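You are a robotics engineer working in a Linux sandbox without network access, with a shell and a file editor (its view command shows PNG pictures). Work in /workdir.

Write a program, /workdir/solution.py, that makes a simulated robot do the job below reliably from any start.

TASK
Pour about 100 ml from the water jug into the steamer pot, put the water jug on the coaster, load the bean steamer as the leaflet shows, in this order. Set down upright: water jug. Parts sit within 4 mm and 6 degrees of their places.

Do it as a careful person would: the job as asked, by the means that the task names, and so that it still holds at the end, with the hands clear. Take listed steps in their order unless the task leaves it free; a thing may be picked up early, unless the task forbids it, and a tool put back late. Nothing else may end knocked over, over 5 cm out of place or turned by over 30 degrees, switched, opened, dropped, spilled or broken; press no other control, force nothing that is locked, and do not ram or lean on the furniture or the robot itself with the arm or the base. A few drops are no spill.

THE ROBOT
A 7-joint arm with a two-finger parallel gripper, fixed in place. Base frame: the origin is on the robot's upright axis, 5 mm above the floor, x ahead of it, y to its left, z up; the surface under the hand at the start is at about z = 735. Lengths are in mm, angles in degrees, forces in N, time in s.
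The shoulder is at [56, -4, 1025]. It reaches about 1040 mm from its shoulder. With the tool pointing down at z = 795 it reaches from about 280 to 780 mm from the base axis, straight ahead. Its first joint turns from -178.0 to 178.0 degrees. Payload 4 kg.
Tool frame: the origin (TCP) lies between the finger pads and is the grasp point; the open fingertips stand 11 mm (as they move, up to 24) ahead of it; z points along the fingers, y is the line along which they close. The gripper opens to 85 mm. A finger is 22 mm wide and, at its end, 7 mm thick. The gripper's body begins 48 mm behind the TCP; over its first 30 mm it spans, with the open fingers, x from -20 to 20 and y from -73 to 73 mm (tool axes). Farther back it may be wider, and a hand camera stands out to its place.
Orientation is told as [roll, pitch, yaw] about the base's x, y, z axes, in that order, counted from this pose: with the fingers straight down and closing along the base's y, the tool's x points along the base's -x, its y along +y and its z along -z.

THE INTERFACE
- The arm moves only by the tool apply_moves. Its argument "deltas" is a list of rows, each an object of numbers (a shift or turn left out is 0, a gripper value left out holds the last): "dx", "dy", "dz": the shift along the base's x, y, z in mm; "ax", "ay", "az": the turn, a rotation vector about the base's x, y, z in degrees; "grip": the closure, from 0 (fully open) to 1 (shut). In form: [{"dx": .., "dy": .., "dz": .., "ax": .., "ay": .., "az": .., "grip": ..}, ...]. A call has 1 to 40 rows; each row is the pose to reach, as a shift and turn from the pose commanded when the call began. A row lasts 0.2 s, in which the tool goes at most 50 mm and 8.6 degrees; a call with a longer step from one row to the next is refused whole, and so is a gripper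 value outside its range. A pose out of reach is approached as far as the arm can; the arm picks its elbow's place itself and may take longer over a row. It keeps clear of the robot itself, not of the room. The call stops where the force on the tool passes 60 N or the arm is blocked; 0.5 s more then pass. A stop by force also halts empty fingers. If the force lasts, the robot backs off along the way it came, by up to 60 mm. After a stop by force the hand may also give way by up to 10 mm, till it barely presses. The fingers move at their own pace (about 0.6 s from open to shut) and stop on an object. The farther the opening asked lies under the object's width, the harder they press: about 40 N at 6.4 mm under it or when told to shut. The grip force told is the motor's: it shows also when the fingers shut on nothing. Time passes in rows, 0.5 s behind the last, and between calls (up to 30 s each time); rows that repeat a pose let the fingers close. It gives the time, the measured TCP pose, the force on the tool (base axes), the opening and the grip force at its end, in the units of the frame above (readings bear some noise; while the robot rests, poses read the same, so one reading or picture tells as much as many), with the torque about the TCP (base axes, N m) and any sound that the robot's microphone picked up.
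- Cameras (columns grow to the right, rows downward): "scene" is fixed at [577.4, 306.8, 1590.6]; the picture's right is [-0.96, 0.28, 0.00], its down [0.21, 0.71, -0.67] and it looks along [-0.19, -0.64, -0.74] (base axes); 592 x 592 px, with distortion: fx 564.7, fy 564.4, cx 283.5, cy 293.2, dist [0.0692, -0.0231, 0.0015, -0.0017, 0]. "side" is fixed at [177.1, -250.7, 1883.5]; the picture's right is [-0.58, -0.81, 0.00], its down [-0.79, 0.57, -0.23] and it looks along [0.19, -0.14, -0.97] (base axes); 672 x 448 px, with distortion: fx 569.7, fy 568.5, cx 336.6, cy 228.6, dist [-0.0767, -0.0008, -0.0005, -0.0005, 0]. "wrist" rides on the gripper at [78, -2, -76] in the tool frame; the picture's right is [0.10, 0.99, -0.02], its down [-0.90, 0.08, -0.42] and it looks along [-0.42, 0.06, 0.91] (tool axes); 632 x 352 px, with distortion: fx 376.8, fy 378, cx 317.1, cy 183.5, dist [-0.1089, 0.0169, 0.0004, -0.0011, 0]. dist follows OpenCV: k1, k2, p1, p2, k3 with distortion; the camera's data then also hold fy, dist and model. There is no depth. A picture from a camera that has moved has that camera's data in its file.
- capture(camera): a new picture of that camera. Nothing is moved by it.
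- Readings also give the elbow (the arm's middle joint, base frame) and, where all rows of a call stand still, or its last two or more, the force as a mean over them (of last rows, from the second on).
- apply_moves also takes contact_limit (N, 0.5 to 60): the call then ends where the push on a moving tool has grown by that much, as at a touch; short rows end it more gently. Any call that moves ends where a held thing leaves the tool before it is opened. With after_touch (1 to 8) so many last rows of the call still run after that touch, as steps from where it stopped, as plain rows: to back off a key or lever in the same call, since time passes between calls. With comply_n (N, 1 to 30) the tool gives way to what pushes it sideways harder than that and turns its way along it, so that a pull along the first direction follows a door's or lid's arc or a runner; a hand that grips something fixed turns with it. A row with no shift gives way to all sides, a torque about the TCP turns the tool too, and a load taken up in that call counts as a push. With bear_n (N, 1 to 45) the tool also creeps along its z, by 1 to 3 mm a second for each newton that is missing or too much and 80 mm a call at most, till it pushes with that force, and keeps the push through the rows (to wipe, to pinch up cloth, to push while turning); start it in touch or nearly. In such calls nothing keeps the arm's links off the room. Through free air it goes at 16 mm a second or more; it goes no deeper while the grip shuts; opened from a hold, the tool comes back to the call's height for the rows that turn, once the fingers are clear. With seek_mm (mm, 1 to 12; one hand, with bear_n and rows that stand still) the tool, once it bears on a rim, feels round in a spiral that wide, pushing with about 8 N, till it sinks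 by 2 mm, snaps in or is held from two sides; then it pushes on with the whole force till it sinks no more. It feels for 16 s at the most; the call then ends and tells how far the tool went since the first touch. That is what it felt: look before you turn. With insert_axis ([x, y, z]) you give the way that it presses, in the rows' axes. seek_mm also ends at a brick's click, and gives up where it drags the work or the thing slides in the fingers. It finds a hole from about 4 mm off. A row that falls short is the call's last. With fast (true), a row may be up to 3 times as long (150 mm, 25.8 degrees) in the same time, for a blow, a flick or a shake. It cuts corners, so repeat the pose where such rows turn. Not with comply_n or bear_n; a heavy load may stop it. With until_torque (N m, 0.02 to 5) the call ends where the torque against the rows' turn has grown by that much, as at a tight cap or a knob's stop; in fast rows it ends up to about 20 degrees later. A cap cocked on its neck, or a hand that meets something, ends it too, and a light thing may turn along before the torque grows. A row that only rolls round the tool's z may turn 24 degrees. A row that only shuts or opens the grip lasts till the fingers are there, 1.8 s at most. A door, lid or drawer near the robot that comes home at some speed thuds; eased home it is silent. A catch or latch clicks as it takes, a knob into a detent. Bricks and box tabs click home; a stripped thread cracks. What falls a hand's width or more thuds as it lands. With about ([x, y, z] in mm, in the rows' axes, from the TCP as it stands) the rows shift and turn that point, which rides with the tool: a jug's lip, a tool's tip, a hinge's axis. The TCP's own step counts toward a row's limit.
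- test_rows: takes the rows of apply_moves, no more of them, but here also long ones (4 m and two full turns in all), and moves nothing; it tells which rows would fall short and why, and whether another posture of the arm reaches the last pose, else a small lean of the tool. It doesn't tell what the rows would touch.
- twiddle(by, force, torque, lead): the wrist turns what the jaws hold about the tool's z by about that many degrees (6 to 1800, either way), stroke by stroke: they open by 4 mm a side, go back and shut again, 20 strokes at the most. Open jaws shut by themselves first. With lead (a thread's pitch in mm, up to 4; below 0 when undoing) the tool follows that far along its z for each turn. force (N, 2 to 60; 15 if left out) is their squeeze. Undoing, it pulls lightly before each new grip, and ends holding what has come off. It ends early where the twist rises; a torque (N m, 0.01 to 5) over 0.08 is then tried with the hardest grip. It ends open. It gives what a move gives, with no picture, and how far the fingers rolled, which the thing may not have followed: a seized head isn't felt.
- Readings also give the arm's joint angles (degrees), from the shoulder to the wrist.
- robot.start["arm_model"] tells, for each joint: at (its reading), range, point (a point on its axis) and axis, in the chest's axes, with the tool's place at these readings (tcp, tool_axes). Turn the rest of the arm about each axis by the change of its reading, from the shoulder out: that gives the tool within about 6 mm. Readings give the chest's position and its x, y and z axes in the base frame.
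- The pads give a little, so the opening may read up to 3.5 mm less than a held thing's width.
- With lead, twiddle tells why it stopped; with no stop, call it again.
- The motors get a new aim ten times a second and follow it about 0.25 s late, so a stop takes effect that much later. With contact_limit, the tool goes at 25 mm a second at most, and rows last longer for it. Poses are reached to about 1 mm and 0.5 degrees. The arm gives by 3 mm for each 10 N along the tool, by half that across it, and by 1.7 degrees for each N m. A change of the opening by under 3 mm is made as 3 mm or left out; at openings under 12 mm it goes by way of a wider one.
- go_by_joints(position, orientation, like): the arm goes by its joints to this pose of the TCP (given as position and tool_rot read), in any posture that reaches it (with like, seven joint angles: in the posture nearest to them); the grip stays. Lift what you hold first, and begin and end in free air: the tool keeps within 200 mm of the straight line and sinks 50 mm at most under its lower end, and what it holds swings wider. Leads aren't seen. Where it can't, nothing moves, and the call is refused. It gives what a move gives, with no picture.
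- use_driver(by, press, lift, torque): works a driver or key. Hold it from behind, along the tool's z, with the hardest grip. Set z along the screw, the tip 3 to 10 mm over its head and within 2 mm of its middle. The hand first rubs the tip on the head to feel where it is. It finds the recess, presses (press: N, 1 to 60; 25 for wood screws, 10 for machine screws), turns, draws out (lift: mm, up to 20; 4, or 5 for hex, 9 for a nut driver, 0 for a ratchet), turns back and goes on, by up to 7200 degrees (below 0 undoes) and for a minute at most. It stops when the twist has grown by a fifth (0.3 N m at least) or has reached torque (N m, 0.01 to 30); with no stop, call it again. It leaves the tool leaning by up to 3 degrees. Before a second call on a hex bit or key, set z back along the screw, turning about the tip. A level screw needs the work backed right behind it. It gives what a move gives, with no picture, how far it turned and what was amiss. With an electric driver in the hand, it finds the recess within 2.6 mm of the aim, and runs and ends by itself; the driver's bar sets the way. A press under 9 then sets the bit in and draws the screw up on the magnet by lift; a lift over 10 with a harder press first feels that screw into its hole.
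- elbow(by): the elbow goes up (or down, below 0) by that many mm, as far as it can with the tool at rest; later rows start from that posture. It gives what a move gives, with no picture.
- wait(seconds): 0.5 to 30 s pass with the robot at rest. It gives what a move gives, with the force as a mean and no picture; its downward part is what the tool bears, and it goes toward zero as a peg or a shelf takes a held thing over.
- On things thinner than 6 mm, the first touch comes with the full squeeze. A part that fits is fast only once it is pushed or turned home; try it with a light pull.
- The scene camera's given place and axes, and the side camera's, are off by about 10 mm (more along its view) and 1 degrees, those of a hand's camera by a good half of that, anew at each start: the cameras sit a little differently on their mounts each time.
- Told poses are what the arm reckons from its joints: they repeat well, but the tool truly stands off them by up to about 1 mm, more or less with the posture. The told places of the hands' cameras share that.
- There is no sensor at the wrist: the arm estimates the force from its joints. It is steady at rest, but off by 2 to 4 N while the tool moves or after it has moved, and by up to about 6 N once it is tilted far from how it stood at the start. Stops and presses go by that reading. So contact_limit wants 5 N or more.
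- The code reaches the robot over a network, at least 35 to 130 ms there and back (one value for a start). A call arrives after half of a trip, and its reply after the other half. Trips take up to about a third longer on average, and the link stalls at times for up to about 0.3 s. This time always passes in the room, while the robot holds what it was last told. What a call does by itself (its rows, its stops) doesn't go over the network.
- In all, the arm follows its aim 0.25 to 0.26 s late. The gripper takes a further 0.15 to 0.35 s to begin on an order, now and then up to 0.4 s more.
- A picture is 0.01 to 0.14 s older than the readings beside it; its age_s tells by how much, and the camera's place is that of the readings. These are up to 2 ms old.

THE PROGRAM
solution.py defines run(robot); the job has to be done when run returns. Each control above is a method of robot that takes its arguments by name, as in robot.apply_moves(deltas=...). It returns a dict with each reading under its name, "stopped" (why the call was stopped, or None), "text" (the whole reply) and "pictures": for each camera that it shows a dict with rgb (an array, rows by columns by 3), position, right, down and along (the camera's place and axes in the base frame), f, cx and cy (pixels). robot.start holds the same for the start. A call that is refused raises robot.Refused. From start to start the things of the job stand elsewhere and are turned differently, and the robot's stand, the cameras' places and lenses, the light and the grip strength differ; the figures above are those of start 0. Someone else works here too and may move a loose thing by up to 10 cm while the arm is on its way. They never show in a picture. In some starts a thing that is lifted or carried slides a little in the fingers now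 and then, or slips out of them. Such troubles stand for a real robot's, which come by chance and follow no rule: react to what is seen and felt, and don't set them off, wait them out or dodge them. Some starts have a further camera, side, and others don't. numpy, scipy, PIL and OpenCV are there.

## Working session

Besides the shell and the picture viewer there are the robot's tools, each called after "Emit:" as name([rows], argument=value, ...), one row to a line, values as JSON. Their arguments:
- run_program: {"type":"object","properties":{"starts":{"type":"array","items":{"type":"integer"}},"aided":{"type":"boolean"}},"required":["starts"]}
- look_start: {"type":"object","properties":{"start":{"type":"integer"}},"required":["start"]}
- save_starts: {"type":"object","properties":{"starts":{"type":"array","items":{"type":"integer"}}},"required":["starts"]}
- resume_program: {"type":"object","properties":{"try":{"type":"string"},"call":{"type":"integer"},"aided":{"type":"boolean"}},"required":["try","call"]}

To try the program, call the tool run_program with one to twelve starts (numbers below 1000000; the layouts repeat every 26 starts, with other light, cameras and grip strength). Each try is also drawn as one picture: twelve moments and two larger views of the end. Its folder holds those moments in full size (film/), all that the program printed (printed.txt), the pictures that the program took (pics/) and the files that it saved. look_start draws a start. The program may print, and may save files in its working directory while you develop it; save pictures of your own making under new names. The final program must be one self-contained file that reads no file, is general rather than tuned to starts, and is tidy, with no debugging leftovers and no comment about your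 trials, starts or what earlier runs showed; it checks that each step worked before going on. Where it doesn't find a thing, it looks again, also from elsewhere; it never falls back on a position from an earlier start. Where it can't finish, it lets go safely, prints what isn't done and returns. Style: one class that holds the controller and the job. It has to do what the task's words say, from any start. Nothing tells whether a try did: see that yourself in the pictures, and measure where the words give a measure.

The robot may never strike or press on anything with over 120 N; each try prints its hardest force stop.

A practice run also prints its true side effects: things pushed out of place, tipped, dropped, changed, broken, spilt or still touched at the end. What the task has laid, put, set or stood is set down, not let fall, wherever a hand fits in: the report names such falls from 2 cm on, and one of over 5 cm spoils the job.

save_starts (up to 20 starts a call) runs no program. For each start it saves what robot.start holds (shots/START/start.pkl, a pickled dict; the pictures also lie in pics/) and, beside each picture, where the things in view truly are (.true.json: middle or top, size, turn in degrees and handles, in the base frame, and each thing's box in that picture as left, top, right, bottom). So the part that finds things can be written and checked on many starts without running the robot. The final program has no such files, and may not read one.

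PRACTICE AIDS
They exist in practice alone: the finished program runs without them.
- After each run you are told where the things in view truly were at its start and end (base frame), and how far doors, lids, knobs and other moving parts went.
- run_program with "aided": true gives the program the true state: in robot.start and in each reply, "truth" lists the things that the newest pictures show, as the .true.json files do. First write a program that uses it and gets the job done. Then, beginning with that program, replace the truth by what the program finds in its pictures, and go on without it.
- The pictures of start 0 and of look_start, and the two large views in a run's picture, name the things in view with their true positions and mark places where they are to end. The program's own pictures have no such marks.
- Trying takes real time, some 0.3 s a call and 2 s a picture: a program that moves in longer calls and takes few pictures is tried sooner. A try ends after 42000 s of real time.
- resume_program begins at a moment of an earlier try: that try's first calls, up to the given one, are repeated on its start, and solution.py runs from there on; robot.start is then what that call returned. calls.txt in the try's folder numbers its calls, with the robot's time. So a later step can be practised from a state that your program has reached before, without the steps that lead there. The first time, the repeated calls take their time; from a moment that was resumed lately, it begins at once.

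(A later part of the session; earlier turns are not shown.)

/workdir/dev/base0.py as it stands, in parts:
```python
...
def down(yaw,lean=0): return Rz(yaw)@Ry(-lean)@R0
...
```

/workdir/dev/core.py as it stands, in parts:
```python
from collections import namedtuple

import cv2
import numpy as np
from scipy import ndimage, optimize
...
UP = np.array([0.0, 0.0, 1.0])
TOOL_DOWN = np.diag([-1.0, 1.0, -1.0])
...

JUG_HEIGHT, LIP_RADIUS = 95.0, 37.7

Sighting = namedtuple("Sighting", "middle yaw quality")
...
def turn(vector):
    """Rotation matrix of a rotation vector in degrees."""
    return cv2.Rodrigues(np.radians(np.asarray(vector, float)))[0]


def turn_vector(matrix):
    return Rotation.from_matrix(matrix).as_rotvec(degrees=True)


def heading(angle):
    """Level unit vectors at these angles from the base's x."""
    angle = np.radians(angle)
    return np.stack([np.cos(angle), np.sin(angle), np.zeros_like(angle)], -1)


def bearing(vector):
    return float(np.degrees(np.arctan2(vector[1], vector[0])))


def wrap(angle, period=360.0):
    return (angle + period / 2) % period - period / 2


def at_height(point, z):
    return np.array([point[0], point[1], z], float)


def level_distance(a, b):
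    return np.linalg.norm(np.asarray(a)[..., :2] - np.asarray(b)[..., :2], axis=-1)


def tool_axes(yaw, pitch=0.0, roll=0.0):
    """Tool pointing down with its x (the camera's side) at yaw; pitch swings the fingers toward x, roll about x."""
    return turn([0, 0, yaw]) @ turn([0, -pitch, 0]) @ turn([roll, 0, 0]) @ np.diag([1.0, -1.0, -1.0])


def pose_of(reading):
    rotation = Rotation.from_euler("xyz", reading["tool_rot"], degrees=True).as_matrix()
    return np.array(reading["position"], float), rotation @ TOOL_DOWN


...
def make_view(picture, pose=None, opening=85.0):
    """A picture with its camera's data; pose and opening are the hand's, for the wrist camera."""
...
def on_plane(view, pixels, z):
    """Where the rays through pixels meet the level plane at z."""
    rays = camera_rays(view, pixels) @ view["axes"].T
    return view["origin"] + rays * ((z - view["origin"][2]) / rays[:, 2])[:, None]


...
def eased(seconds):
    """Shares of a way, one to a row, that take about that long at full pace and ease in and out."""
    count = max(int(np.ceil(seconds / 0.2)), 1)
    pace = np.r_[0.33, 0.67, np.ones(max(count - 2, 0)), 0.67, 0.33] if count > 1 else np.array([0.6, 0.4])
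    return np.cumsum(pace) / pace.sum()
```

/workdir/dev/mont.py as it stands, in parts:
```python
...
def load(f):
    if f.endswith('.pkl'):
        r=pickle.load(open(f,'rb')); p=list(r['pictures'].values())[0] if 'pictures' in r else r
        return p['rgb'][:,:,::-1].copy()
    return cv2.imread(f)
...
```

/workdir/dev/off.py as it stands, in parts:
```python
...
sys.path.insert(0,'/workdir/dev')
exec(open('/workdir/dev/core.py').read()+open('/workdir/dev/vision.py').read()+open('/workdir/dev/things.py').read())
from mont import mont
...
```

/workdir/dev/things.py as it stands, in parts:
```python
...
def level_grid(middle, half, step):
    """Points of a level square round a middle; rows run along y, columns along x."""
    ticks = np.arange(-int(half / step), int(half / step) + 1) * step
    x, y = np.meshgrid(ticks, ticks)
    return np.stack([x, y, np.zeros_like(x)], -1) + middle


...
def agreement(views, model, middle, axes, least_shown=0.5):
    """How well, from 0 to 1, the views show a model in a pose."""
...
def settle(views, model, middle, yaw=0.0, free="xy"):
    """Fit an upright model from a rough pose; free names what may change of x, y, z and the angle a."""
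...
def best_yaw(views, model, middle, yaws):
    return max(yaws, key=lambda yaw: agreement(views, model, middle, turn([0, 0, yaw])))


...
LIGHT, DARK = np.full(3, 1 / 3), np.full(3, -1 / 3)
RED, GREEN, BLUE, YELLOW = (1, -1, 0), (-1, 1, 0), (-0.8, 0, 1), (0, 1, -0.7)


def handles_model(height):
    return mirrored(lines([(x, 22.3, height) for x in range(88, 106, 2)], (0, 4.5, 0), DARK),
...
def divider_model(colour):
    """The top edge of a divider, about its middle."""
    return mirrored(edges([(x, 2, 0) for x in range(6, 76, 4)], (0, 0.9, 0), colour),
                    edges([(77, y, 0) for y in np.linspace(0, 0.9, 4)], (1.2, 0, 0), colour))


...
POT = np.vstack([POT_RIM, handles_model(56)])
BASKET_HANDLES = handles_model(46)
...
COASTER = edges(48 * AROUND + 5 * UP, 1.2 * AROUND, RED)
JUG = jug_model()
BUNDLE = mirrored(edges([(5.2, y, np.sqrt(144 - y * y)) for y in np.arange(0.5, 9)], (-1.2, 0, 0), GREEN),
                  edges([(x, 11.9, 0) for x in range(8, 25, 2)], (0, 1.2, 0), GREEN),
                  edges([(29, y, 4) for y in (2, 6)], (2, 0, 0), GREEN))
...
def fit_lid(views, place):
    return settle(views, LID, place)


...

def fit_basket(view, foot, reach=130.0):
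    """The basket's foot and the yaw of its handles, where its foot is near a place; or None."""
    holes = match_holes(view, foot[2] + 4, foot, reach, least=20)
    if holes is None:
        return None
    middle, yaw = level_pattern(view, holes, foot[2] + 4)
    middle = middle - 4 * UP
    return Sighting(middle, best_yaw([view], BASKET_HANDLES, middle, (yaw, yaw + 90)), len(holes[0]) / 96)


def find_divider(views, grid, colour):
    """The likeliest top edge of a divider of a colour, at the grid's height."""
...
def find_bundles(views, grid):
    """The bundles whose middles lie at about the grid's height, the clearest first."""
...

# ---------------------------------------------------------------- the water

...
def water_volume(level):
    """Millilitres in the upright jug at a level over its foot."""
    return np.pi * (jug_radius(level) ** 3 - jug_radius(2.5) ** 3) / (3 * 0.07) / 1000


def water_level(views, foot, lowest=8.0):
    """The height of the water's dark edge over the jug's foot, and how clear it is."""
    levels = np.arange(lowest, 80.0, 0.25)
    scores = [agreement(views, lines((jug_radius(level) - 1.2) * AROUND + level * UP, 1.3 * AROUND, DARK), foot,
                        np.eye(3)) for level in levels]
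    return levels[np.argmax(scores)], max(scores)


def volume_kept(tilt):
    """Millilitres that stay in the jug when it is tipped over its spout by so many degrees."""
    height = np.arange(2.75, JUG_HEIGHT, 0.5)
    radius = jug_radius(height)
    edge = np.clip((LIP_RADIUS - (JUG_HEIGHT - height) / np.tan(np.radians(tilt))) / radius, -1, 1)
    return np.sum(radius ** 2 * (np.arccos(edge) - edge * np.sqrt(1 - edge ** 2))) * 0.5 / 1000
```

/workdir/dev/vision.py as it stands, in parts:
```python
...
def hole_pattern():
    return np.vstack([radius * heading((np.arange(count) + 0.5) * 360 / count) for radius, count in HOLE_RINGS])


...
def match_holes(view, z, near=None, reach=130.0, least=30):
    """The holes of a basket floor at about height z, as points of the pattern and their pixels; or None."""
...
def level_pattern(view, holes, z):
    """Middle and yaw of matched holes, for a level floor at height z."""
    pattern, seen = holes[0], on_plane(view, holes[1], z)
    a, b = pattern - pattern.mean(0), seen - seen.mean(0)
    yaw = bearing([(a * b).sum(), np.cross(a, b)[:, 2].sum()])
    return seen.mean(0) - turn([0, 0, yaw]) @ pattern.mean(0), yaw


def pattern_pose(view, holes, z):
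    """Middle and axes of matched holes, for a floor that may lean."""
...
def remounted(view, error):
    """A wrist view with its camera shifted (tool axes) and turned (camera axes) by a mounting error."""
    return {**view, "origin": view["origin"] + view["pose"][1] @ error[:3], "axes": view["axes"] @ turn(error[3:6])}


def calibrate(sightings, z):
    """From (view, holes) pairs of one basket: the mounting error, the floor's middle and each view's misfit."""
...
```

View /workdir/tmp/a.png

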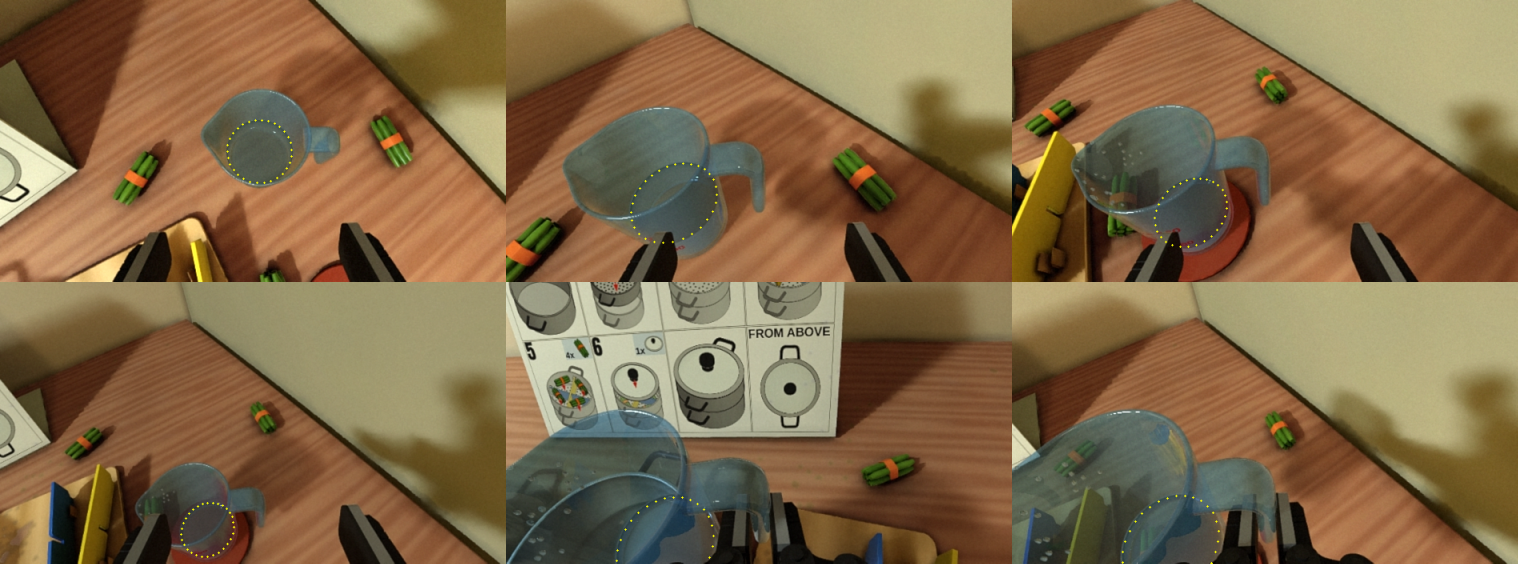

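```bash
cd /workdir && cp dev/motion.py dev/motion_old.py && sed -i 's/95.0, 37.7/95.0, 41.0/; s/^Sighting = namedtuple.*/&\nGrasp = namedtuple("Grasp", "position axes opening squeeze width")/' dev/core.py && cat > dev/grasps.py <<'E'


# ---------------------------------------------------------------- grasps and room for the hand

def fingertip(opening):
    """How far the fingertips stand ahead of the TCP."""
    return np.interp(opening, [28, 60, 85], [23.6, 19.5, 11.0])


def hand_balls(opening):
    """The hand as balls: x, y, z and radius in the tool frame."""
    half, tip = opening / 2, fingertip(opening)
    bend = np.array([0, half + 17, tip - 53, 15])
    knuckle = np.array([0, 46 + opening / 8, -66 - opening / 4, 14])
    side = np.array([(x, half + 4 + depth / 8, tip - depth, 5 + depth / 10) for x in (-5, 5) for depth in (5, 17, 30)]
                    + [bend, (bend + knuckle) / 2, knuckle, (0, 15, -66, 18), (55, 28, -147, 22)])
    body = [(0, 0, -100, 37), (0, 0, -135, 38), (0, 0, -175, 38), (0, 0, -220, 38), (83, 0, -90, 21),
            (-38, 0, -100, 20), (-38, 0, -118, 20)]
    return np.vstack([side, side * [1, -1, 1, 1], body])


def posts_of(name, thing):
    """A thing as upright posts: x, y, top and radius."""
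    shapes = {"pot": [(0, 70, 83), (98, 60, 28), (-98, 60, 28)], "basket": [(0, 60, 83), (98, 50, 28), (-98, 50, 28)],
              "lid": [(0, 14, 84), (0, 28, 55), (0, 56, 18)], "coaster": [(0, 6, 48)],
              "jug": [(0, 95, 41), (-30, 95, 17), (48, 89, 12), (61, 89, 12)],
              "divider": [(along, 0, 3) for along in range(-75, 76, 10)],
              "bundle": [(along, 12, 13) for along in (-19, -7, 7, 19)]}
    return np.array([np.r_[thing.middle + along * heading(thing.yaw) + top * UP, radius]
                     for along, top, radius in shapes[name.split()[-1]]])


def hand_room(position, axes, opening, posts):
    """The least distance between the hand and any post."""
    balls = hand_balls(opening)
    centres = position + balls[:, :3] @ axes.T
    beside = np.maximum(level_distance(centres[:, None], posts) - posts[:, 3], 0)
    over = np.maximum(centres[:, 2:] - posts[:, 2], 0)
    return (np.hypot(beside, over) - balls[:, 3:]).min()


def floor_room(own, posts):
    """The least level distance between two sets of posts."""
    return (level_distance(own[:, None], posts) - posts[:, 3] - own[:, 3:]).min()


def carried(grasp, thing, middle, yaw):
    """The grasp once the thing in it has been taken to another middle and yaw."""
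    swing = turn([0, 0, yaw - thing.yaw])
    return grasp._replace(position=middle + swing @ (grasp.position - thing.middle), axes=swing @ grasp.axes)


def handle_grasp(jug):
    """From the side, with one finger between the jug and its handle."""
    axes = turn(3.0 * heading(jug.yaw + 90)) @ tool_axes(jug.yaw + 90, SIDE_PITCH)
    return Grasp(jug.middle + 64 * heading(jug.yaw) + 50 * UP - 15 * axes[:, 2], axes, 19.0, 0.0, 10.0)


def body_grasp(jug, angle):
    """Round the jug's body, coming from the side at an angle to its handle."""
    axes = tool_axes(jug.yaw + angle, SIDE_PITCH)
    return Grasp(jug.middle + 64 * UP - 6 * axes[:, 2], axes, 85.0, 70.0, 74.0)


def wall_grasp(basket, angle, side, pitch):
    axes = tool_axes(basket.yaw + angle + side, pitch)
    return Grasp(basket.middle + 80.5 * heading(basket.yaw + angle) + 45 * UP - 10 * axes[:, 2], axes, 22.0, 0.0, 4.0)


def divider_grasp(divider, end, pitch):
    """Beside the slot, so that the camera sees one end."""
    axes = tool_axes(divider.yaw + end, pitch)
    return Grasp(divider.middle + 17 * heading(divider.yaw + end) - 9 * UP - 15 * axes[:, 2], axes, 16.0, 0.0, 4.0)


def knob_grasp(lid, yaw, pitch):
    axes = tool_axes(yaw, pitch)
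    return Grasp(lid.middle + 46 * UP - 12 * axes[:, 2], axes, 55.0, 0.0, 34.0)


def bundle_grasp(bundle, angle, pitch, roll):
    """Across the bundle (angle 0 or 180) or over its ends (90 or -90), with the fingertips just off the surface."""
    axes = tool_axes(bundle.yaw + angle, pitch, roll)
    opening, squeeze, width = (74.0, 55.0, 59.0) if angle % 180 else (35.0, 19.5, 23.5)
    droop = 11 * abs(axes[2, 0]) + (opening / 2 + 6) * abs(axes[2, 1])
    depth = min(5.5, (BUNDLE_HEIGHT - 1.5 - droop) / -axes[2, 2])
    return Grasp(bundle.middle + (depth - fingertip(width)) * axes[:, 2], axes, opening, squeeze, width)
E
sed -i 's/^JUG_HEIGHT, LIP_RADIUS.*/&\nBUNDLE_HEIGHT = 11.3\nSIDE_PITCH = 66.0\nPORTION = 100.0/' dev/core.py
cat > dev/motion.py <<'E'


class BeanSteamerJob:
    """Pours the water, parks the jug and loads the steamer. A step that goes wrong raises RuntimeError."""

    def __init__(self, robot):
        self.robot = robot
        self.reading = robot.start
        model = robot.start["arm_model"]
        points = np.array(robot.start["chest position"]) + np.array(model["point"] + [model["tcp"]])
        self.shoulder = at_height(points[0], points[1, 2])
        self.links = np.linalg.norm(np.diff(points[[1, 3, 5, 7]], axis=0), axis=1)
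        wrist, scene = (make_view(robot.start["pictures"][name]) for name in ("wrist", "scene"))
        self.camera_place = self.axes.T @ (wrist["origin"] - self.position)
        self.camera_axes = self.axes.T @ wrist["axes"]
        self.mount_error = np.zeros(6)
        self.table = 740.0
        self.ahead = self.azimuth(on_plane(scene, [scene["lens"][:2, 2]], self.table)[0])
        self.overview = []
        self.things = {}
        self.held = None
        self.water_at_start = None

    # ------------------------------------------------------------ the arm

    @property
    def position(self):
        return pose_of(self.reading)[0]

    @property
    def axes(self):
        return pose_of(self.reading)[1]

    @property
    def opening(self):
        return self.reading["grip_width"]

    def azimuth(self, point):
        return bearing(np.asarray(point) - self.shoulder)

    def posture(self, position, axes):
        """Elbow-up joint angles for a pose, or None where they come near a limit or the wrist is nearly straight."""
        upper, fore, hand = self.links
        wrist = position - hand * axes[:, 2] - self.shoulder
        span = np.linalg.norm(wrist)
        q4 = np.arccos(np.clip((span ** 2 - upper ** 2 - fore ** 2) / (2 * upper * fore), -1, 1))
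        q2 = np.arccos(wrist[2] / span) - np.arctan2(fore * np.sin(q4), upper + fore * np.cos(q4))
        q1, q2, q4 = bearing(wrist), np.degrees(q2), np.degrees(q4)
        rest = turn([0, -q2 - q4, 0]) @ turn([0, 0, -q1]) @ axes @ np.diag([-1.0, -1.0, 1.0])
        bend = 1 if axes[2, 2] < -0.5 else -1
        q5 = -bearing(bend * rest[:2, 2])
        q6 = np.degrees(np.arccos(np.clip(rest[2, 2], -1, 1)))
        q7 = -bearing(bend * rest[2, :2] * [-1, 1])
        if not (18 < q4 < 138 and abs(q5) < 115 and 10 < q6 < 112 and abs(q7) < 160):
            return None
        return np.array([q1, q2, 0.0, q4, q5, bend * q6, q7])

    def follow(self, poses, **options):
        """Run through poses, one to a row. With a contact_limit it tells whether it touched; other stops raise."""
        start, start_axes = self.position, self.axes
        for first in range(0, len(poses), 40):
            chunk = poses[first:first + 40]
            rows = [dict(zip(("dx", "dy", "dz", "ax", "ay", "az"),
                             map(float, np.r_[position - start, turn_vector(axes @ start_axes.T)])))
                    for position, axes in chunk]
            self.reading = self.robot.apply_moves(deltas=rows, **options)
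            start, start_axes = chunk[-1]
            self.check_hold()
            if self.reading["stopped"] and "contact_limit" in options:
                return True
            if self.reading["stopped"] or np.linalg.norm(self.position - start) > 15:
                raise RuntimeError(f"a move ended early ({self.reading['stopped'] or 'out of reach'})")
        return False

    def glide(self, position, axes=None, speed=120.0, spin=30.0, **options):
        """Go straight to a pose, easing in and out."""
        start, start_axes = self.position, self.axes
        shift = position - start
        swing = np.zeros(3) if axes is None else turn_vector(axes @ start_axes.T)
        seconds = max(np.linalg.norm(shift) / speed, np.linalg.norm(swing) / spin)
        return self.follow([(start + f * shift, turn(f * swing) @ start_axes) for f in eased(seconds)], **options)

    def polar(self, position, axes):
        """A pose as azimuth, radius, height, yaw from the azimuth and the two parts of the tool's lean."""
        tip_axis = np.cross(-UP, axes[:, 2])
        lean = np.degrees(np.arctan2(np.linalg.norm(tip_axis), -axes[2, 2]))
        swing = tip_axis / max(np.linalg.norm(tip_axis), 1e-9) * lean
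        yaw = bearing((turn(-swing) @ axes)[:, 0])
        azimuth = self.azimuth(position)
        return np.r_[azimuth, level_distance(position, self.shoulder), position[2], wrap(yaw - azimuth),
                     (turn([0, 0, -yaw]) @ swing)[:2]]

    def arc(self, start, end, shares):
        """Poses on an arc round the shoulder, on which the hand turns the way that its joint allows."""
        first, last = self.polar(*start), self.polar(*end)
        return [(at_height(self.shoulder + radius * heading(azimuth), z),
                 turn([0, 0, azimuth + yaw]) @ turn([lean_x, lean_y, 0]) @ tool_axes(0))
                for azimuth, radius, z, yaw, lean_x, lean_y in first + np.outer(shares, last - first)]

    def sweep(self, position, axes, speed, spin):
        ends = (self.position, self.axes), (position, axes)
        probes = self.arc(*ends, np.linspace(0, 1, 11))
        seconds = 10 * max(max(np.linalg.norm(b[0] - a[0]) / speed, np.linalg.norm(turn_vector(b[1] @ a[1].T)) / spin)
                           for a, b in zip(probes, probes[1:]))
        self.follow(self.arc(*ends, eased(seconds)))

    def go_by_joints(self, position, axes):
        orientation = Rotation.from_matrix(axes @ TOOL_DOWN).as_euler("xyz", degrees=True)
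        self.reading = self.robot.go_by_joints(position=position.tolist(), orientation=orientation.tolist(),
                                               like=self.posture(position, axes).tolist())
        if self.reading["stopped"]:
            raise RuntimeError(f"a move ended early ({self.reading['stopped']})")

    def raise_elbow(self):
        if abs(self.reading["joint angles"][2]) > 12:
            with suppress(self.robot.Refused):
                self.reading = self.robot.elbow(by=200)

    def above(self, position, axes):
        """The point at crossing height over a position, drawn in toward the robot as far as reach requires."""
        high = at_height(position, max(position[2], self.table + (215 if axes[2, 2] < -0.5 else 165)))
        inward = [high - distance * heading(self.azimuth(position)) for distance in range(0, 130, 10)]
        return next((point for point in inward if self.posture(point, axes) is not None), high)

    def travel(self, position, axes, speed=200.0, spin=36.0):
        """Go up, across and down to a pose. An empty hand changes its posture on the way where it has to."""
        start, end = (self.above(self.position, self.axes), self.axes), (self.above(position, axes), axes)
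        if np.linalg.norm(start[0] - self.position) > 5:
            self.glide(start[0], speed=0.7 * speed)
        joints = [self.posture(*pose) for pose in self.arc(start, end, np.linspace(0, 1, 9))]
        smooth = all(q is not None for q in joints) and np.abs(joints[0] - self.reading["joint angles"]).max() < 70
        if smooth or self.held or joints[-1] is None:
            self.sweep(*end, speed, spin)
        else:
            self.go_by_joints(*end)
        self.raise_elbow()
        if np.linalg.norm(position - self.position) > 1.5:
            self.glide(position, axes, speed=0.65 * speed)

    def room_on_way(self, position, axes, opening, posts, hover=0.0):
        """The hand's least room on its way down to a pose; negative where the arm can't go that way."""
        near = position - hover * axes[:, 2]
        way = np.vstack([np.linspace(position, near, 5), np.linspace(near, self.above(near, axes), 4)[1:]])
        if any(self.posture(point, axes) is None for point in way[[0, 4, 7]]):
            return -100.0
        return min(hand_room(point, axes, opening, posts) for point in way)

    def posts(self, without=(), **changed):
        return np.vstack([[0, 0, 0, 0]] + [posts_of(name, thing) for name, thing in {**self.things, **changed}.items()
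                                           if name not in without])

    # ------------------------------------------------------------ the hand

    def set_opening(self, width):
        self.reading = self.robot.apply_moves(deltas=[{"grip": float(np.clip(1 - width / 85.0, 0, 1))}])

    def check_hold(self):
        if self.held and self.opening < self.held.squeeze + 1.0:
            self.held = None
            raise RuntimeError("it slipped out of the fingers")

    def room_for(self, name, grasp, **changed):
        """The hand's room when it takes a thing or sets it down. The coaster is too flat to be in the way."""
        posts = self.posts((name, "coaster"), **changed)
        return self.room_on_way(grasp.position, grasp.axes, grasp.opening, posts, HOVER)

    def choose(self, name, grasp_of, choices, **changed):
        """Of (cost, arguments of grasp_of) pairs, the arguments of the cheapest grasp that has room; or None."""
        best, least = None, np.inf
        for cost, arguments in sorted(choices):
            if cost >= least:
                break
            room = self.room_for(name, grasp_of(self.things[name], *arguments), **changed)
            if room > 2 and cost + max(8 - room, 0) < least:
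                best, least = arguments, cost + max(8 - room, 0)
        return best

    def take(self, name, grasp_of, arguments, refit):
        """Hover before a thing, see that it is still there, and grip it."""
        if arguments is None:
            raise RuntimeError(f"there is no room to grip the {name}")
        grasp = grasp_of(self.things[name], *arguments)
        self.set_opening(grasp.opening)
        self.travel(grasp.position - HOVER * grasp.axes[:, 2], grasp.axes)
        fresh = refit(self.snap())
        if fresh is None or fresh.quality < 0.15 or level_distance(fresh.middle, self.things[name].middle) > 5:
            raise RuntimeError(f"the {name} isn't where it was seen")
        self.things[name] = fresh
        grasp = grasp_of(fresh, *arguments)
        self.glide(grasp.position - 0.75 * HOVER * grasp.axes[:, 2], grasp.axes, speed=50)
        if self.glide(grasp.position, grasp.axes, speed=20, contact_limit=7):
            if np.linalg.norm(self.position - grasp.position) > 6:
                raise RuntimeError(f"the hand met something on its way to the {name}")
            self.glide(self.position + UP)
        self.set_opening(grasp.squeeze)
        if abs(self.opening - grasp.width) > 3.2:
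            self.set_opening(grasp.opening)
            raise RuntimeError(f"the fingers didn't close on the {name}")
        self.held = grasp._replace(position=self.position, axes=self.axes)

    def lower(self, position, axes, over=4.0, speed=10.0, force=7.0):
        """Lower a held thing till it is borne. Tells how far above the position that was."""
        self.glide(position - over * UP, axes, speed=speed, contact_limit=force)
        return self.position[2] - position[2]

    def release(self, opening=None):
        """Open the fingers and draw them out along themselves."""
        opening, self.held = opening or self.held.opening, None
        self.set_opening(opening)
        self.glide(self.position - HOVER * self.axes[:, 2], speed=45)

    def set_down(self, grasp, **pace):
        """Carry the held thing to where the tool has a grasp's pose, and leave it there."""
        self.travel(grasp.position + 25 * UP, grasp.axes, **pace)
        self.lower(grasp.position, grasp.axes, over=10.0)
        self.release()

    def let_go(self):
        """After a failed step: put a held thing back where it was taken, and get the hand clear."""
        with suppress(RuntimeError, self.robot.Refused):
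            if self.held:
                self.glide(self.position + 30 * UP, speed=30)
                self.set_down(self.held, speed=100, spin=20)
        with suppress(RuntimeError, self.robot.Refused):
            if self.held:
                self.lower(at_height(self.position, self.held.position[2]), self.axes, speed=20)
                self.release()
            elif self.position[2] < self.table + 150:
                self.glide(self.position - 40 * self.axes[:, 2], speed=45)
            self.glide(self.above(self.position, self.axes))
E
cat > dev/looks.py <<'E'

    # ------------------------------------------------------------ looking

    def snap(self):
        picture = self.robot.capture(camera="wrist")["pictures"]["wrist"]
        return remounted(make_view(picture, pose_of(self.reading), self.opening), self.mount_error)

    def picture_from(self, stations):
        """A picture from the first (camera place, tool axes) that the arm reaches with room to spare; or None."""
        posts = self.posts()
        for camera, axes in stations:
            position = camera - axes @ (self.camera_place + self.mount_error[:3])
            if self.room_on_way(position, axes, 85.0, posts) > 20:
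                self.travel(position, axes)
                if self.opening < 80:
                    self.set_opening(85.0)
                return self.snap()
        return None

    def look(self, target, distance, yaws=None, lean=0.0):
        """A picture of a point from above it, or from as near above it as the arm gets."""
        yaws = self.azimuth(target) + np.array([0, 40, -40, 80, -80]) if yaws is None else yaws
        tilt = bearing([self.camera_axes[2, 2], -self.camera_axes[0, 2]])
        view = self.picture_from((target - (distance + back) * tool_axes(yaw, lean + more)[:, 2],
                                  tool_axes(yaw, lean + more + tilt))
                                 for more in (0, 6, -6, 12, -12, 20, -20, 28) for back in (0, 35, 70) for yaw in yaws)
        if view is None:
            raise RuntimeError("the camera can't be brought over a thing")
        return view

    def survey(self, again=False):
        """Pictures of the whole table from a high arc round the robot; again takes them from other places."""
        stations = [(angle, 450, 36) for angle in (50, 25, 0, -25, -50)]
        if again:
            stations = [(angle, 450, pitch) for angle in (-62, -37, -12, 12, 37, 62) for pitch in (15, 42)]
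        views = [self.picture_from((at_height(self.shoulder + radius * heading(self.ahead + angle), self.table + 500),
                                    tool_axes(self.ahead + angle, pitch - less)) for less in (0, 5, 10))
                 for angle, radius, pitch in stations]
        self.overview = [view for view in views if view is not None]

    def whole_table(self, height=0.0):
        return level_grid(at_height(self.shoulder + 550 * heading(self.ahead), self.table + height), 660, 2.0)

    def calibrate_camera(self):
        """Find the wrist camera's true mounting and the table's height from views of the basket's holes."""
        self.mount_error = np.zeros(6)
        self.go_by_joints(at_height(self.shoulder + 450 * heading(self.ahead), self.table + 370), tool_axes(self.ahead))
        self.survey(again=bool(self.overview))
        found = [(view, match_holes(view, self.table + 4)) for view in self.overview]
        view, holes = max(found, key=lambda pair: len(pair[1][0]) if pair[1] else 0)
        if holes is None:
            raise RuntimeError("the basket isn't in sight")
        floor = level_pattern(view, holes, self.table + 4)[0]
        sightings = []
        for yaw, pitch, roll, aside in ((0, 25, 0, 0), (0, 25, 27, -80), (80, 5, -8, 70), (80, 48, -10, 0),
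                                        (0, 25, -27, 80), (-80, 5, 8, -70), (-80, 48, 10, 0), (0, 20, 0, 0)):
            choices = [tool_axes(self.azimuth(floor) + share * yaw, pitch, roll) for share in (1, 0.75, 0.5)]
            view = self.picture_from((floor - axes @ self.camera_axes @ [aside, -10, 280], axes) for axes in choices)
            holes = view and match_holes(view, floor[2], floor)
            if holes:
                sightings.append((view, holes))
        if len(sightings) < 5:
            raise RuntimeError("too few pictures show the basket's holes")
        error, floor, misfit = calibrate(sightings, floor[2])
        if misfit.max() > 5:
            raise RuntimeError("the pictures of the basket disagree")
        self.mount_error, self.table = error, floor[2] - 4
        self.overview = [remounted(view, error) for view in self.overview]
        self.things["basket"] = fit_basket(remounted(sightings[-1][0], error), floor - 4 * UP)

    def inspect_round(self, name, place):
        """Look down on the pot, lid, coaster or jug near a place."""
        places, fit, height, least = ROUND_THINGS[name]
        view = self.look(place + height * UP, 250)
        fits = [fit([view], near) for near in places([view], level_grid(place, 230, 2.0))[:3]]
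        fits = [fit for fit in fits
                if fit.quality > least and (name != "pot" or fit_basket(view, fit.middle, 20) is None)]
        return max(fits, key=lambda fit: fit.quality, default=None), view

    def inspect_basket(self, name, place):
        view = self.look(place, 260)
        for height in sorted((self.table, self.table + 60), key=lambda z: abs(z - place[2])):
            basket = fit_basket(view, at_height(place, height))
            if basket:
                return basket, view
        return None, view

    def inspect_divider(self, name, place):
        azimuth = self.azimuth(place)
        yaw = azimuth + wrap(self.things[name].yaw - azimuth, 180) if name in self.things else azimuth
        view = self.look(place, 230, [yaw, yaw + 90, yaw - 90])
        rough = find_divider([view], level_grid(place, 200, 1.5), DIVIDERS[name])
        divider = settle([view], divider_model(DIVIDERS[name]), rough.middle, rough.yaw, "xya")
        return (divider if rough.quality > 0.35 and divider.quality > 0.2 else None), view

    def inspect_bundle(self, name, place):
        view = self.look(place, 220)
        others = [thing.middle for other, thing in self.things.items() if other != name and other in BUNDLES]
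        fits = [settle([view], BUNDLE, rough.middle, rough.yaw, "xya")
                for rough in find_bundles([view], level_grid(at_height(place, self.table + 14), 160, 1.5))[:5]]
        fits = [fit for fit in fits if fit.quality > 0.25 and self.lies_loose(fit.middle, others)]
        return min(fits, key=lambda fit: level_distance(fit.middle, place), default=None), view

    def lies_loose(self, place, others):
        return (level_distance(place, self.things["basket"].middle) > 92
                and all(level_distance(place, other) > 18 for other in others))

    def likely_places(self, name):
        """Where the overview suggests that a thing is."""
        if name in ROUND_THINGS:
            return ROUND_THINGS[name][0](self.overview, self.whole_table())[:2]
        if name in DIVIDERS:
            return [find_divider(self.overview, self.whole_table(46), DIVIDERS[name]).middle] + [
                self.things[other].middle for other in DIVIDERS if other in self.things]
        if name in BUNDLES:
            others = [self.things[other].middle for other in BUNDLES if other in self.things and other != name]
            return [bundle.middle for bundle in find_bundles(self.overview, self.whole_table(14))
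                    if bundle.quality > 0.17 and self.lies_loose(bundle.middle, others)][:3]
        baskets = [fit_basket(view, at_height(view["origin"], self.table), 500) for view in self.overview]
        return [basket.middle for basket in baskets if basket][:2]

    def places_to_try(self, name):
        """Where a thing was last seen, then where pictures from more and more viewpoints suggest it."""
        if name in self.things:
            yield self.things[name].middle
            self.survey()
        yield from self.likely_places(name)
        self.overview += [self.look(at_height(self.things[other].middle, self.table), 430)
                          for other in ("coaster", "jug", "pot") if other in self.things]
        yield from self.likely_places(name)
        self.survey(again=True)
        yield from self.likely_places(name)

    def locate(self, name):
        """See where a thing is now, from right above it. Gives the thing and the picture."""
        inspect = (self.inspect_round if name in ROUND_THINGS else self.inspect_divider if name in DIVIDERS
                   else self.inspect_bundle if name in BUNDLES else self.inspect_basket)
        for place in self.places_to_try(name):
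            for _ in range(4):
                if not 280 < level_distance(place, self.shoulder) < 990:
                    break
                thing, view = inspect(name, place)
                if thing is None:
                    break
                self.things[name] = thing
                if level_distance(thing.middle, place) < (4 if name in DIVIDERS else 20):
                    return thing, view
                place = thing.middle
        raise RuntimeError(f"the {name} isn't in sight")

    def find_things(self):
        for name in ("lid", "pot", *DIVIDERS, "jug", "coaster", *BUNDLES):
            if name not in self.things:
                self.locate(name)
E
python3 - <<'E'
s=open('/workdir/dev/things.py').read()
s=s.replace('''def fit_basket(''','''ROUND_THINGS = {"pot": (pot_places, fit_pot, 95, 0.4), "lid": (lid_places, fit_lid, 40, 0.55),
                "coaster": (coaster_places, fit_coaster, 20, 0.3), "jug": (jug_places, fit_jug, 50, 0.22)}


def fit_basket(''')
s=s.replace('''(0, 1, -0.7)
''','''(0, 1, -0.7)
DIVIDERS = {"blue divider": BLUE, "yellow divider": YELLOW}
BUNDLES = ("first bundle", "second bundle", "third bundle", "fourth bundle")
''')
s=s.replace('''def fit_basket(view, foot, reach=130.0):''','''def fit_basket(view, foot, reach=130.0, near_yaw=0.0):''')
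s=s.replace('''    return Sighting(middle, best_yaw([view], BASKET_HANDLES, middle, (yaw, yaw + 90)), len(holes[0]) / 96)''','''    if near_yaw is None:
        near_yaw = best_yaw([view], BASKET_HANDLES, middle, (yaw, yaw + 90))
    return Sighting(middle, near_yaw + wrap(yaw - near_yaw, 90), len(holes[0]) / len(hole_pattern()))''').replace('near_yaw=0.0','near_yaw=None')
open('/workdir/dev/things.py','w').write(s)
s=open('/workdir/dev/core.py').read()
s=s.replace('from collections import namedtuple\n','from collections import namedtuple\nfrom contextlib import suppress\nfrom functools import partial\n').replace('PORTION = 100.0','HOVER = 60.0\nPORTION = 100.0')
open('/workdir/dev/core.py','w').write(s)
E
cat > dev/job.py <<'E'

    # ------------------------------------------------------------ making room

    def bundle_choice(self, name, upright=False, **changed):
        """The arguments of the best grasp of a bundle; upright allows only those fit for loading."""
        bundle = self.things[name]
        choices = []
        for angle in (0, 180) if upright else (0, 180, 90, -90):
            twist = abs(wrap(bundle.yaw + angle - self.azimuth(bundle.middle))) / 180
            for pitch in (0,) if upright else (0, 10, -10, 20, -20, 30, -30, 40, -40, 48):
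                for roll in (0,) if upright else (0, 8, -8) if angle % 180 else (0, 8, -8, 16, -16):
                    choices.append((twist + abs(pitch) / 10 + abs(roll) / 4 + angle % 180 / 45, (angle, pitch, roll)))
        return self.choose(name, bundle_grasp, choices, **changed)

    def take_bundle(self, name, view, arguments):
        bundle = self.things[name]
        self.take(name, bundle_grasp, arguments,
                  lambda close: refit_bundle([view, close], bundle))
        self.glide(self.position + 15 * UP - 25 * self.axes[:, 2], speed=40)

    def free_place(self, name, grasp):
        """A middle and yaw on the open table, to which a grasp can take a bundle."""
        bundle = self.things[name]
        posts = np.vstack([self.posts((name,)), self.board, np.r_[self.things["coaster"].middle, 85]])
        spots = [at_height(self.shoulder + radius * heading(self.azimuth(self.things["pot"].middle) + angle),
                           self.table + BUNDLE_HEIGHT)
                 for radius in range(560, 330, -20) for angle in range(-30, 46, 5)]
        start = self.above(grasp.position, grasp.axes), grasp.axes
        for spot in sorted(spots, key=lambda spot: -min(floor_room(np.r_[spot, 30][None], posts), 55)):
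            for swing in (0, 30, -30, 60, -60, 90, -90, 120, -120):
                yaw = bundle.yaw + self.azimuth(spot) - self.azimuth(bundle.middle) + swing
                there = carried(grasp, bundle, spot, yaw)
                way = self.arc(start, (self.above(there.position, there.axes), there.axes), np.linspace(0.1, 1, 10))
                if self.room_for(name, there) > 10 and all(self.posture(*pose) is not None for pose in way):
                    return spot, yaw
        raise RuntimeError(f"there is no free place for the {name}")

    def shift_bundle(self, name, view):
        """Move a bundle to the open table, where the hand can take it from straight above."""
        arguments = self.bundle_choice(name)
        self.take_bundle(name, view, arguments)
        bundle = self.things[name]
        spot, yaw = self.free_place(name, self.held)
        self.set_down(carried(self.held, bundle, spot, yaw))
        self.things[name] = bundle._replace(middle=spot, yaw=yaw)

    def make_room(self, **changed):
        """Shift the bundles that would be under things in their new places, or shut in by them."""
        new_posts = np.vstack([posts_of(*item) for item in changed.items()])
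        for name in BUNDLES:
            blocking = floor_room(posts_of(name, self.things[name]), new_posts[:1]) < 3
            if (blocking or self.bundle_choice(name, **changed) is None) and self.bundle_choice(name):
                self.shift_bundle(name, self.locate(name)[1])

    # ------------------------------------------------------------ the water

    def side_room(self, grasp):
        """Room for a side grasp of the jug. The wrist has to stay between the robot and the jug, off the walls."""
        if abs(wrap(bearing(grasp.axes[:, 2]) - self.azimuth(grasp.position))) > 30:
            return -100.0
        return self.room_for("jug", grasp)

    def inspect_jug(self):
        """Locate the jug; the first time, also read how much water it holds."""
        jug, view = self.locate("jug")
        if self.water_at_start is None:
            views = [view, self.look(jug.middle + 50 * UP, 230, lean=24)]
            level, clearness = water_level(views, settle(views, JUG, jug.middle, jug.yaw, "xyza").middle, lowest=20.0)
            if clearness < 0.05:
                raise RuntimeError("the water's level can't be read")
            self.water_at_start = water_volume(level)
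        return jug

    def grip_jug(self, grasp_of, arguments):
        jug = self.things["jug"]
        self.take("jug", grasp_of, arguments, lambda view: settle([view], JUG, jug.middle, jug.yaw))

    def turn_jug(self, jug):
        """Take the jug round its body and turn it on the spot, so that its handle can be reached."""
        plans = []
        for angle in (55, 45, 35, -35, -45, -55):
            grasp = body_grasp(jug, angle)
            for slant in (0, 8, -8, 16, -16, 22, -22):
                turned = jug._replace(yaw=self.azimuth(jug.middle) - 90 + slant)
                room = min(map(self.side_room, (grasp, body_grasp(turned, angle), handle_grasp(turned))))
                plans.append((min(room, 12) - abs(slant) / 10, angle, turned))
        room, angle, turned = max(plans, key=lambda plan: plan[0])
        self.grip_jug(body_grasp, (angle,) if room > 0 else None)
        there = carried(self.held, self.things["jug"], turned.middle, turned.yaw)
        self.glide(self.position + 10 * UP, speed=20)
        self.glide(there.position + 10 * UP, there.axes, spin=18)
        self.lower(there.position, there.axes, speed=6)
        self.release()
        self.things["jug"] = turned

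    def parked_jug(self):
        """The jug as it is to stand on the coaster."""
        middle = self.things["coaster"].middle + 6 * UP
        jugs = [Sighting(middle, self.azimuth(middle) - 90 + slant, 1.0) for slant in (-5, 5, -15, 15, -25)]
        return max(jugs, key=lambda jug: min(self.side_room(handle_grasp(jug)), 12))

    def take_jug(self):
        self.locate("coaster")
        self.make_room(jug=self.parked_jug())
        jug = self.inspect_jug()
        if self.side_room(handle_grasp(jug)) < 4:
            self.turn_jug(jug)
            self.inspect_jug()
        self.grip_jug(handle_grasp, ())
        self.glide(self.position + 30 * UP, speed=30)

    def jug_in_hand(self, view):
        """The upright jug as a picture shows it in the fingers."""
        jug, swing = self.things["jug"], self.axes @ self.held.axes.T
        foot = self.position + swing @ (jug.middle - self.held.position)
        yaw = bearing(swing @ heading(jug.yaw))
        seen = max((settle([view], JUG, foot - drop * UP, yaw, "xyza") for drop in (0, 4, 8, 12)),
                   key=lambda fit: fit.quality)
        if seen.quality < 0.15 or np.linalg.norm(seen.middle - foot) > 16:
            raise RuntimeError("the jug sits badly in the fingers")
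        return seen

    def glance(self, name, model):
        """With the jug in hand, look past it to see where the pot or the coaster is now."""
        places, fit, _, _ = ROUND_THINGS[name]
        for _ in range(4):
            known = self.things[name]
            axes = turn([0, 0, self.azimuth(known.middle) - 25 - bearing(self.held.axes[:, 2])]) @ self.held.axes
            sights = [axes @ self.camera_axes @ [aside, rise, 1] for rise in (-0.1, 0.05, 0.2) for aside in (0.3, 0.45)]
            stands = [known.middle + sight * 330 / sight[2] - axes @ self.camera_place for sight in sights]
            self.travel(next((stand for stand in stands if self.posture(stand, axes) is not None), stands[-1]), axes,
                        speed=110, spin=20)
            view = self.snap()
            fits = [fit([view], near) for near in [known.middle] + places([view], level_grid(known.middle, 200, 2.0))[:2]]
            seen = max((fit for fit in fits if level_distance(fit.middle, known.middle) < 125), key=lambda fit: fit.quality)
            if seen.quality < 0.25:
                break
            if level_distance(seen.middle, known.middle) < 4:
                return view
            self.things[name] = seen
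        raise RuntimeError(f"the {name} isn't where it was seen")

    def pouring_poses(self, lip, yaw, tilts):
        """Tool poses that keep the jug's spout low over the pot, and its base over the pot as well, for the drips."""
        pot, poses = self.things["pot"].middle, []
        for tilt in tilts:
            axes = (turn(-tilt * heading(yaw)) @ turn([0, 0, yaw - self.things["jug"].yaw - 90]) @ self.held.axes)
            base = 70 + np.interp(tilt, [0, 20, 52, 62, 75], [35, 15, -10, -5, 6])
            height = base + max(JUG_HEIGHT * np.cos(np.radians(tilt)) - 13 * np.sin(np.radians(tilt)), 8)
            poses.append((pot + 28 * heading(yaw + 90) + height * UP - axes @ lip, axes))
        return poses

    def pour(self):
        self.locate("pot")
        self.take_jug()
        jug = self.jug_in_hand(self.glance("pot", POT))
        lip = self.axes.T @ (jug.middle - 46 * heading(jug.yaw) + JUG_HEIGHT * UP - self.position)
        pot = self.things["pot"]
        yaws = self.azimuth(pot.middle) - np.array([20, 30, 40, 50, 60])
        yaw = min(yaws, key=lambda yaw: sum(self.posture(*pose) is None
                                            for pose in self.pouring_poses(lip, yaw, range(0, 81, 10))))
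        self.travel(*self.pouring_poses(lip, yaw, [0])[0], speed=110, spin=20)
        seen = settle([self.snap()], POT, pot.middle, pot.yaw)
        if seen.quality < 0.12 or level_distance(seen.middle, pot.middle) > 6:
            raise RuntimeError("the pot isn't under the jug")
        tilts = np.arange(88.0, 5.0, -0.5)
        kept = [volume_kept(tilt) for tilt in tilts]
        brim, last = np.interp([self.water_at_start + 25, self.water_at_start - PORTION], kept, tilts)
        self.follow(self.pouring_poses(lip, yaw, brim * eased(brim / 16)))
        self.follow(self.pouring_poses(lip, yaw, np.r_[brim + (last - brim) * eased(3.2), np.full(9, last),
                                                       last + (brim - last) * eased(1.4)]))
        self.follow(self.pouring_poses(lip, yaw, np.r_[np.full(5, brim), brim * (1 - eased(brim / 20))]))
        self.reading = self.robot.wait(seconds=2.0)
        self.snap()

    def park_jug(self):
        if not self.held:
            self.take_jug()
        jug = self.jug_in_hand(self.glance("coaster", COASTER))
        goal = self.parked_jug()
        there = carried(self.held._replace(position=self.position, axes=self.axes), jug, goal.middle, goal.yaw)
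        self.travel(there.position + 30 * UP, there.axes, speed=110, spin=20)
        if self.lower(there.position, there.axes, over=8.0) > 12:
            raise RuntimeError("something is in the way on the coaster")
        self.release()
        self.things["jug"] = goal
        jug, view = self.locate("jug")
        coaster = settle([view], COASTER, self.things["coaster"].middle)
        if level_distance(jug.middle, coaster.middle) > 10:
            raise RuntimeError("the jug isn't in the middle of the coaster")

    # ------------------------------------------------------------ the steamer

    def stack_basket(self):
        """Set the basket on the pot, with their handles in line."""
        if self.things["basket"].middle[2] < self.table + 30:
            pot, _ = self.locate("pot")
            self.make_room(basket=pot._replace(middle=pot.middle + 60 * UP))
        pot, (basket, _) = self.things["pot"], self.locate("basket")
        azimuth = self.azimuth(basket.middle)
        choices = [(abs(wrap(basket.yaw + angle - azimuth - 135)) / 90 + abs(wrap(basket.yaw + angle + side - azimuth)) / 90
                    + pitch / 3, (angle, side, pitch))
                   for angle in (45, 135, -45, -135) for side in (90, -90) for pitch in (0, 12, 24)]
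        self.take("basket", wall_grasp, self.choose("basket", wall_grasp, choices),
                  lambda view: fit_basket(view, basket.middle, 30, basket.yaw))
        basket = self.things["basket"]
        goal = Sighting(pot.middle + 60 * UP, basket.yaw + wrap(pot.yaw - basket.yaw, 180), 1.0)
        there = carried(self.held, basket, goal.middle, goal.yaw)
        self.glide(self.position + 30 * UP, speed=30)
        self.travel(there.position + 30 * UP, there.axes, speed=130, spin=25)
        for _ in range(2):
            view = self.snap()
            floor = goal.middle + (self.position[2] - there.position[2] + 4) * UP
            holes = match_holes(view, floor[2], floor, 30, least=20)
            if holes is None:
                raise RuntimeError("the basket sits badly in the fingers")
            middle, axes = pattern_pose(view, holes, floor[2])
            yaw = bearing(axes[:, 0])
            swing = turn([0, 0, yaw + wrap(goal.yaw - yaw, 90)]) @ axes.T
            there = there._replace(position=goal.middle + 4 * UP + swing @ (self.position - middle), axes=swing @ self.axes)
            self.glide(there.position + 18 * UP, there.axes, speed=40)
        if abs(self.lower(there.position, there.axes, over=7.0)) > 5:
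            raise RuntimeError("the basket didn't sink into the pot")
        self.release()
        self.things["basket"] = goal
        basket, _ = self.locate("basket")
        if np.linalg.norm(basket.middle - goal.middle) > 3.5 or abs(wrap(basket.yaw - goal.yaw, 180)) > 4:
            raise RuntimeError("the basket sits askew on the pot")

    def press(self, point, yaw):
        """Press on a point with the shut fingertips. Tells how far above the point they were stopped."""
        position, axes = point + fingertip(0) * UP, tool_axes(yaw)
        self.glide(position + 22 * UP, axes)
        height = self.lower(position, axes, force=10.0)
        self.glide(position + 22 * UP, axes)
        return height

    def insert_divider(self, name, angle):
        """Slide a divider into the basket's guides, at an angle to the handles."""
        divider, _ = self.locate(name)
        model = divider_model(DIVIDERS[name])
        twist = [abs(wrap(divider.yaw + end - self.azimuth(divider.middle))) / 90 for end in (0, 180)]
        choices = [(cost + abs(pitch) / 4, (end, pitch)) for cost, end in zip(twist, (0, 180))
                   for pitch in (0, 8, -8, 16, -16, 24, 32)]
        self.take(name, divider_grasp, self.choose(name, divider_grasp, choices),
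                  lambda view: settle([view], model, divider.middle, divider.yaw, "xya"))
        divider, basket = self.things[name], self.things["basket"]
        swing = self.azimuth(basket.middle) - bearing(self.axes[:, 0])
        yaw = divider.yaw + swing + wrap(basket.yaw + angle - divider.yaw - swing, 180)
        there = carried(self.held, divider, basket.middle + 44 * UP, yaw)
        self.glide(self.position + 30 * UP, speed=30)
        self.travel(there.position + 68 * UP, there.axes)
        view = self.snap()
        seen = settle([view], model, basket.middle + (44 + 68) * UP, yaw, "xya")
        fresh = fit_basket(view, basket.middle, near_yaw=basket.yaw)
        if fresh is None or seen.quality < 0.15:
            raise RuntimeError(f"the {name} isn't over the basket")
        self.things["basket"] = fresh
        goal = Sighting(fresh.middle + 44 * UP, yaw + fresh.yaw - basket.yaw, 1.0)
        there = carried(there._replace(position=self.position, axes=self.axes), seen, goal.middle, goal.yaw)
        self.glide(there.position + 62 * UP, there.axes, speed=60)
        if self.lower(there.position, there.axes, speed=14, force=8.0) > 14:
            raise RuntimeError(f"the {name} doesn't go into its guides")
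        self.release()
        self.things[name] = goal
        self.set_opening(0)
        heights = [self.press(goal.middle + along * heading(goal.yaw), bearing(there.axes[:, 0])) for along in (35, -35)]
        if max(np.abs(heights)) > 3:
            raise RuntimeError(f"the {name} isn't down in its guides")

    def load_bundle(self, name, angle):
        """Lay a bundle along the basket's wall, in the quarter at an angle to the handles."""
        bundle, view = self.locate(name)
        if self.bundle_choice(name, upright=True) is None:
            self.shift_bundle(name, view)
            bundle, view = self.locate(name)
        self.take_bundle(name, view, self.bundle_choice(name, upright=True))
        in_hand = self.held.axes.T @ (self.things[name].middle - self.held.position) * [1, 0, 1]
        basket = self.things["basket"]
        azimuth = self.azimuth(basket.middle)
        outward = azimuth + wrap(basket.yaw - azimuth, 180) + angle
        yaw = azimuth + wrap(outward + 90 - azimuth, 180)
        axes = tool_axes(yaw, 0, 11.5 * np.sign(wrap(outward - yaw)))
        goal = basket.middle + 49.5 * heading(outward) + (4 + BUNDLE_HEIGHT) * UP
        position = goal - axes @ in_hand
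        self.travel(position - 70 * axes[:, 2], axes)
        self.snap()
        self.glide(position + 4 * axes[:, 2], axes, speed=15, contact_limit=6)
        if self.position[2] - position[2] > 7:
            raise RuntimeError(f"the {name} doesn't go down into its quarter")
        self.release(29.0)
        self.things[name] = Sighting(goal, yaw, 1.0)
        view = self.look(goal, 200)
        self.things[name] = settle([view], BUNDLE, goal, yaw, "xya")

    def close_lid(self):
        basket, _ = self.locate("basket")
        lid, _ = self.locate("lid")
        choices = [(pitch / 5 + abs(slant) / 45, (self.azimuth(lid.middle) + slant, pitch))
                   for slant in (0, 45, -45, 90) for pitch in (0, 8, 16, 24, 32)]
        self.take("lid", knob_grasp, self.choose("lid", knob_grasp, choices), lambda view: fit_lid([view], lid.middle))
        lid = self.things["lid"]
        goal = basket.middle + 52 * UP
        there = carried(self.held, lid, goal, lid.yaw + self.azimuth(goal) - self.azimuth(lid.middle))
        self.glide(self.position + 30 * UP, speed=30)
        self.travel(there.position + 30 * UP, there.axes, speed=130, spin=25)
        self.snap()
        if self.lower(there.position, there.axes, over=7.0) > 6:
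            raise RuntimeError("the lid didn't sink into the basket")
        self.release()
        self.things["lid"] = lid._replace(middle=goal)
        lid, _ = self.locate("lid")
        if np.linalg.norm(lid.middle - goal) > 3.5:
            raise RuntimeError("the lid sits askew")

    # ------------------------------------------------------------ the job

    def attempt(self, what, step):
        for _ in range(4):
            try:
                step()
                return True
            except (RuntimeError, self.robot.Refused) as trouble:
                print(f"Trying to {what}: {trouble}.")
                self.let_go()
        return False

    def steps(self):
        return [("calibrate the camera", self.calibrate_camera), ("find the things", self.find_things),
                ("pour the water", self.pour), ("put the jug on the coaster", self.park_jug),
                ("set the basket on the pot", self.stack_basket),
                *((f"put in the {name}", partial(self.insert_divider, name, angle))
                  for name, angle in zip(DIVIDERS, (90, 0))),
                *((f"lay in the {name}", partial(self.load_bundle, name, angle))
                  for name, angle in zip(BUNDLES, (45, 135, -45, -135))),
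                ("put on the lid", self.close_lid)]

    def run(self):
        steps = self.steps()
        for index, (what, step) in enumerate(steps):
            if not self.attempt(what, step):
                print("Not done: " + "; ".join(what for what, _ in steps[index:]) + ".")
                return
        print("The water is poured, the jug is on the coaster and the steamer is loaded.")


def run(robot):
    BeanSteamerJob(robot).run()
E
python3 - <<'E'
s=open('/workdir/dev/things.py').read()
s=s.replace('''# ---------------------------------------------------------------- the water''','''def refit_bundle(views, bundle):
    """A bundle's place and height from two views, if both show it there."""
    fit = max((settle(views, BUNDLE, bundle.middle + rise * UP, bundle.yaw, "xyza") for rise in (-3, 5)),
              key=lambda fit: fit.quality)
    return fit._replace(quality=min(agreement([view], BUNDLE, fit.middle, turn([0, 0, fit.yaw])) for view in views))


# ---------------------------------------------------------------- the water''')
open('/workdir/dev/things.py','w').write(s)
s=open('/workdir/dev/looks.py').read()
s+='''        self.board = np.array([np.r_[self.things[name].middle, 135] for name in DIVIDERS])
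'''
open('/workdir/dev/looks.py','w').write(s)
s=open('/workdir/dev/motion.py').read()
s=s.replace("        self.held = None\n        self.water","        self.board = None\n        self.held = None\n        self.water")
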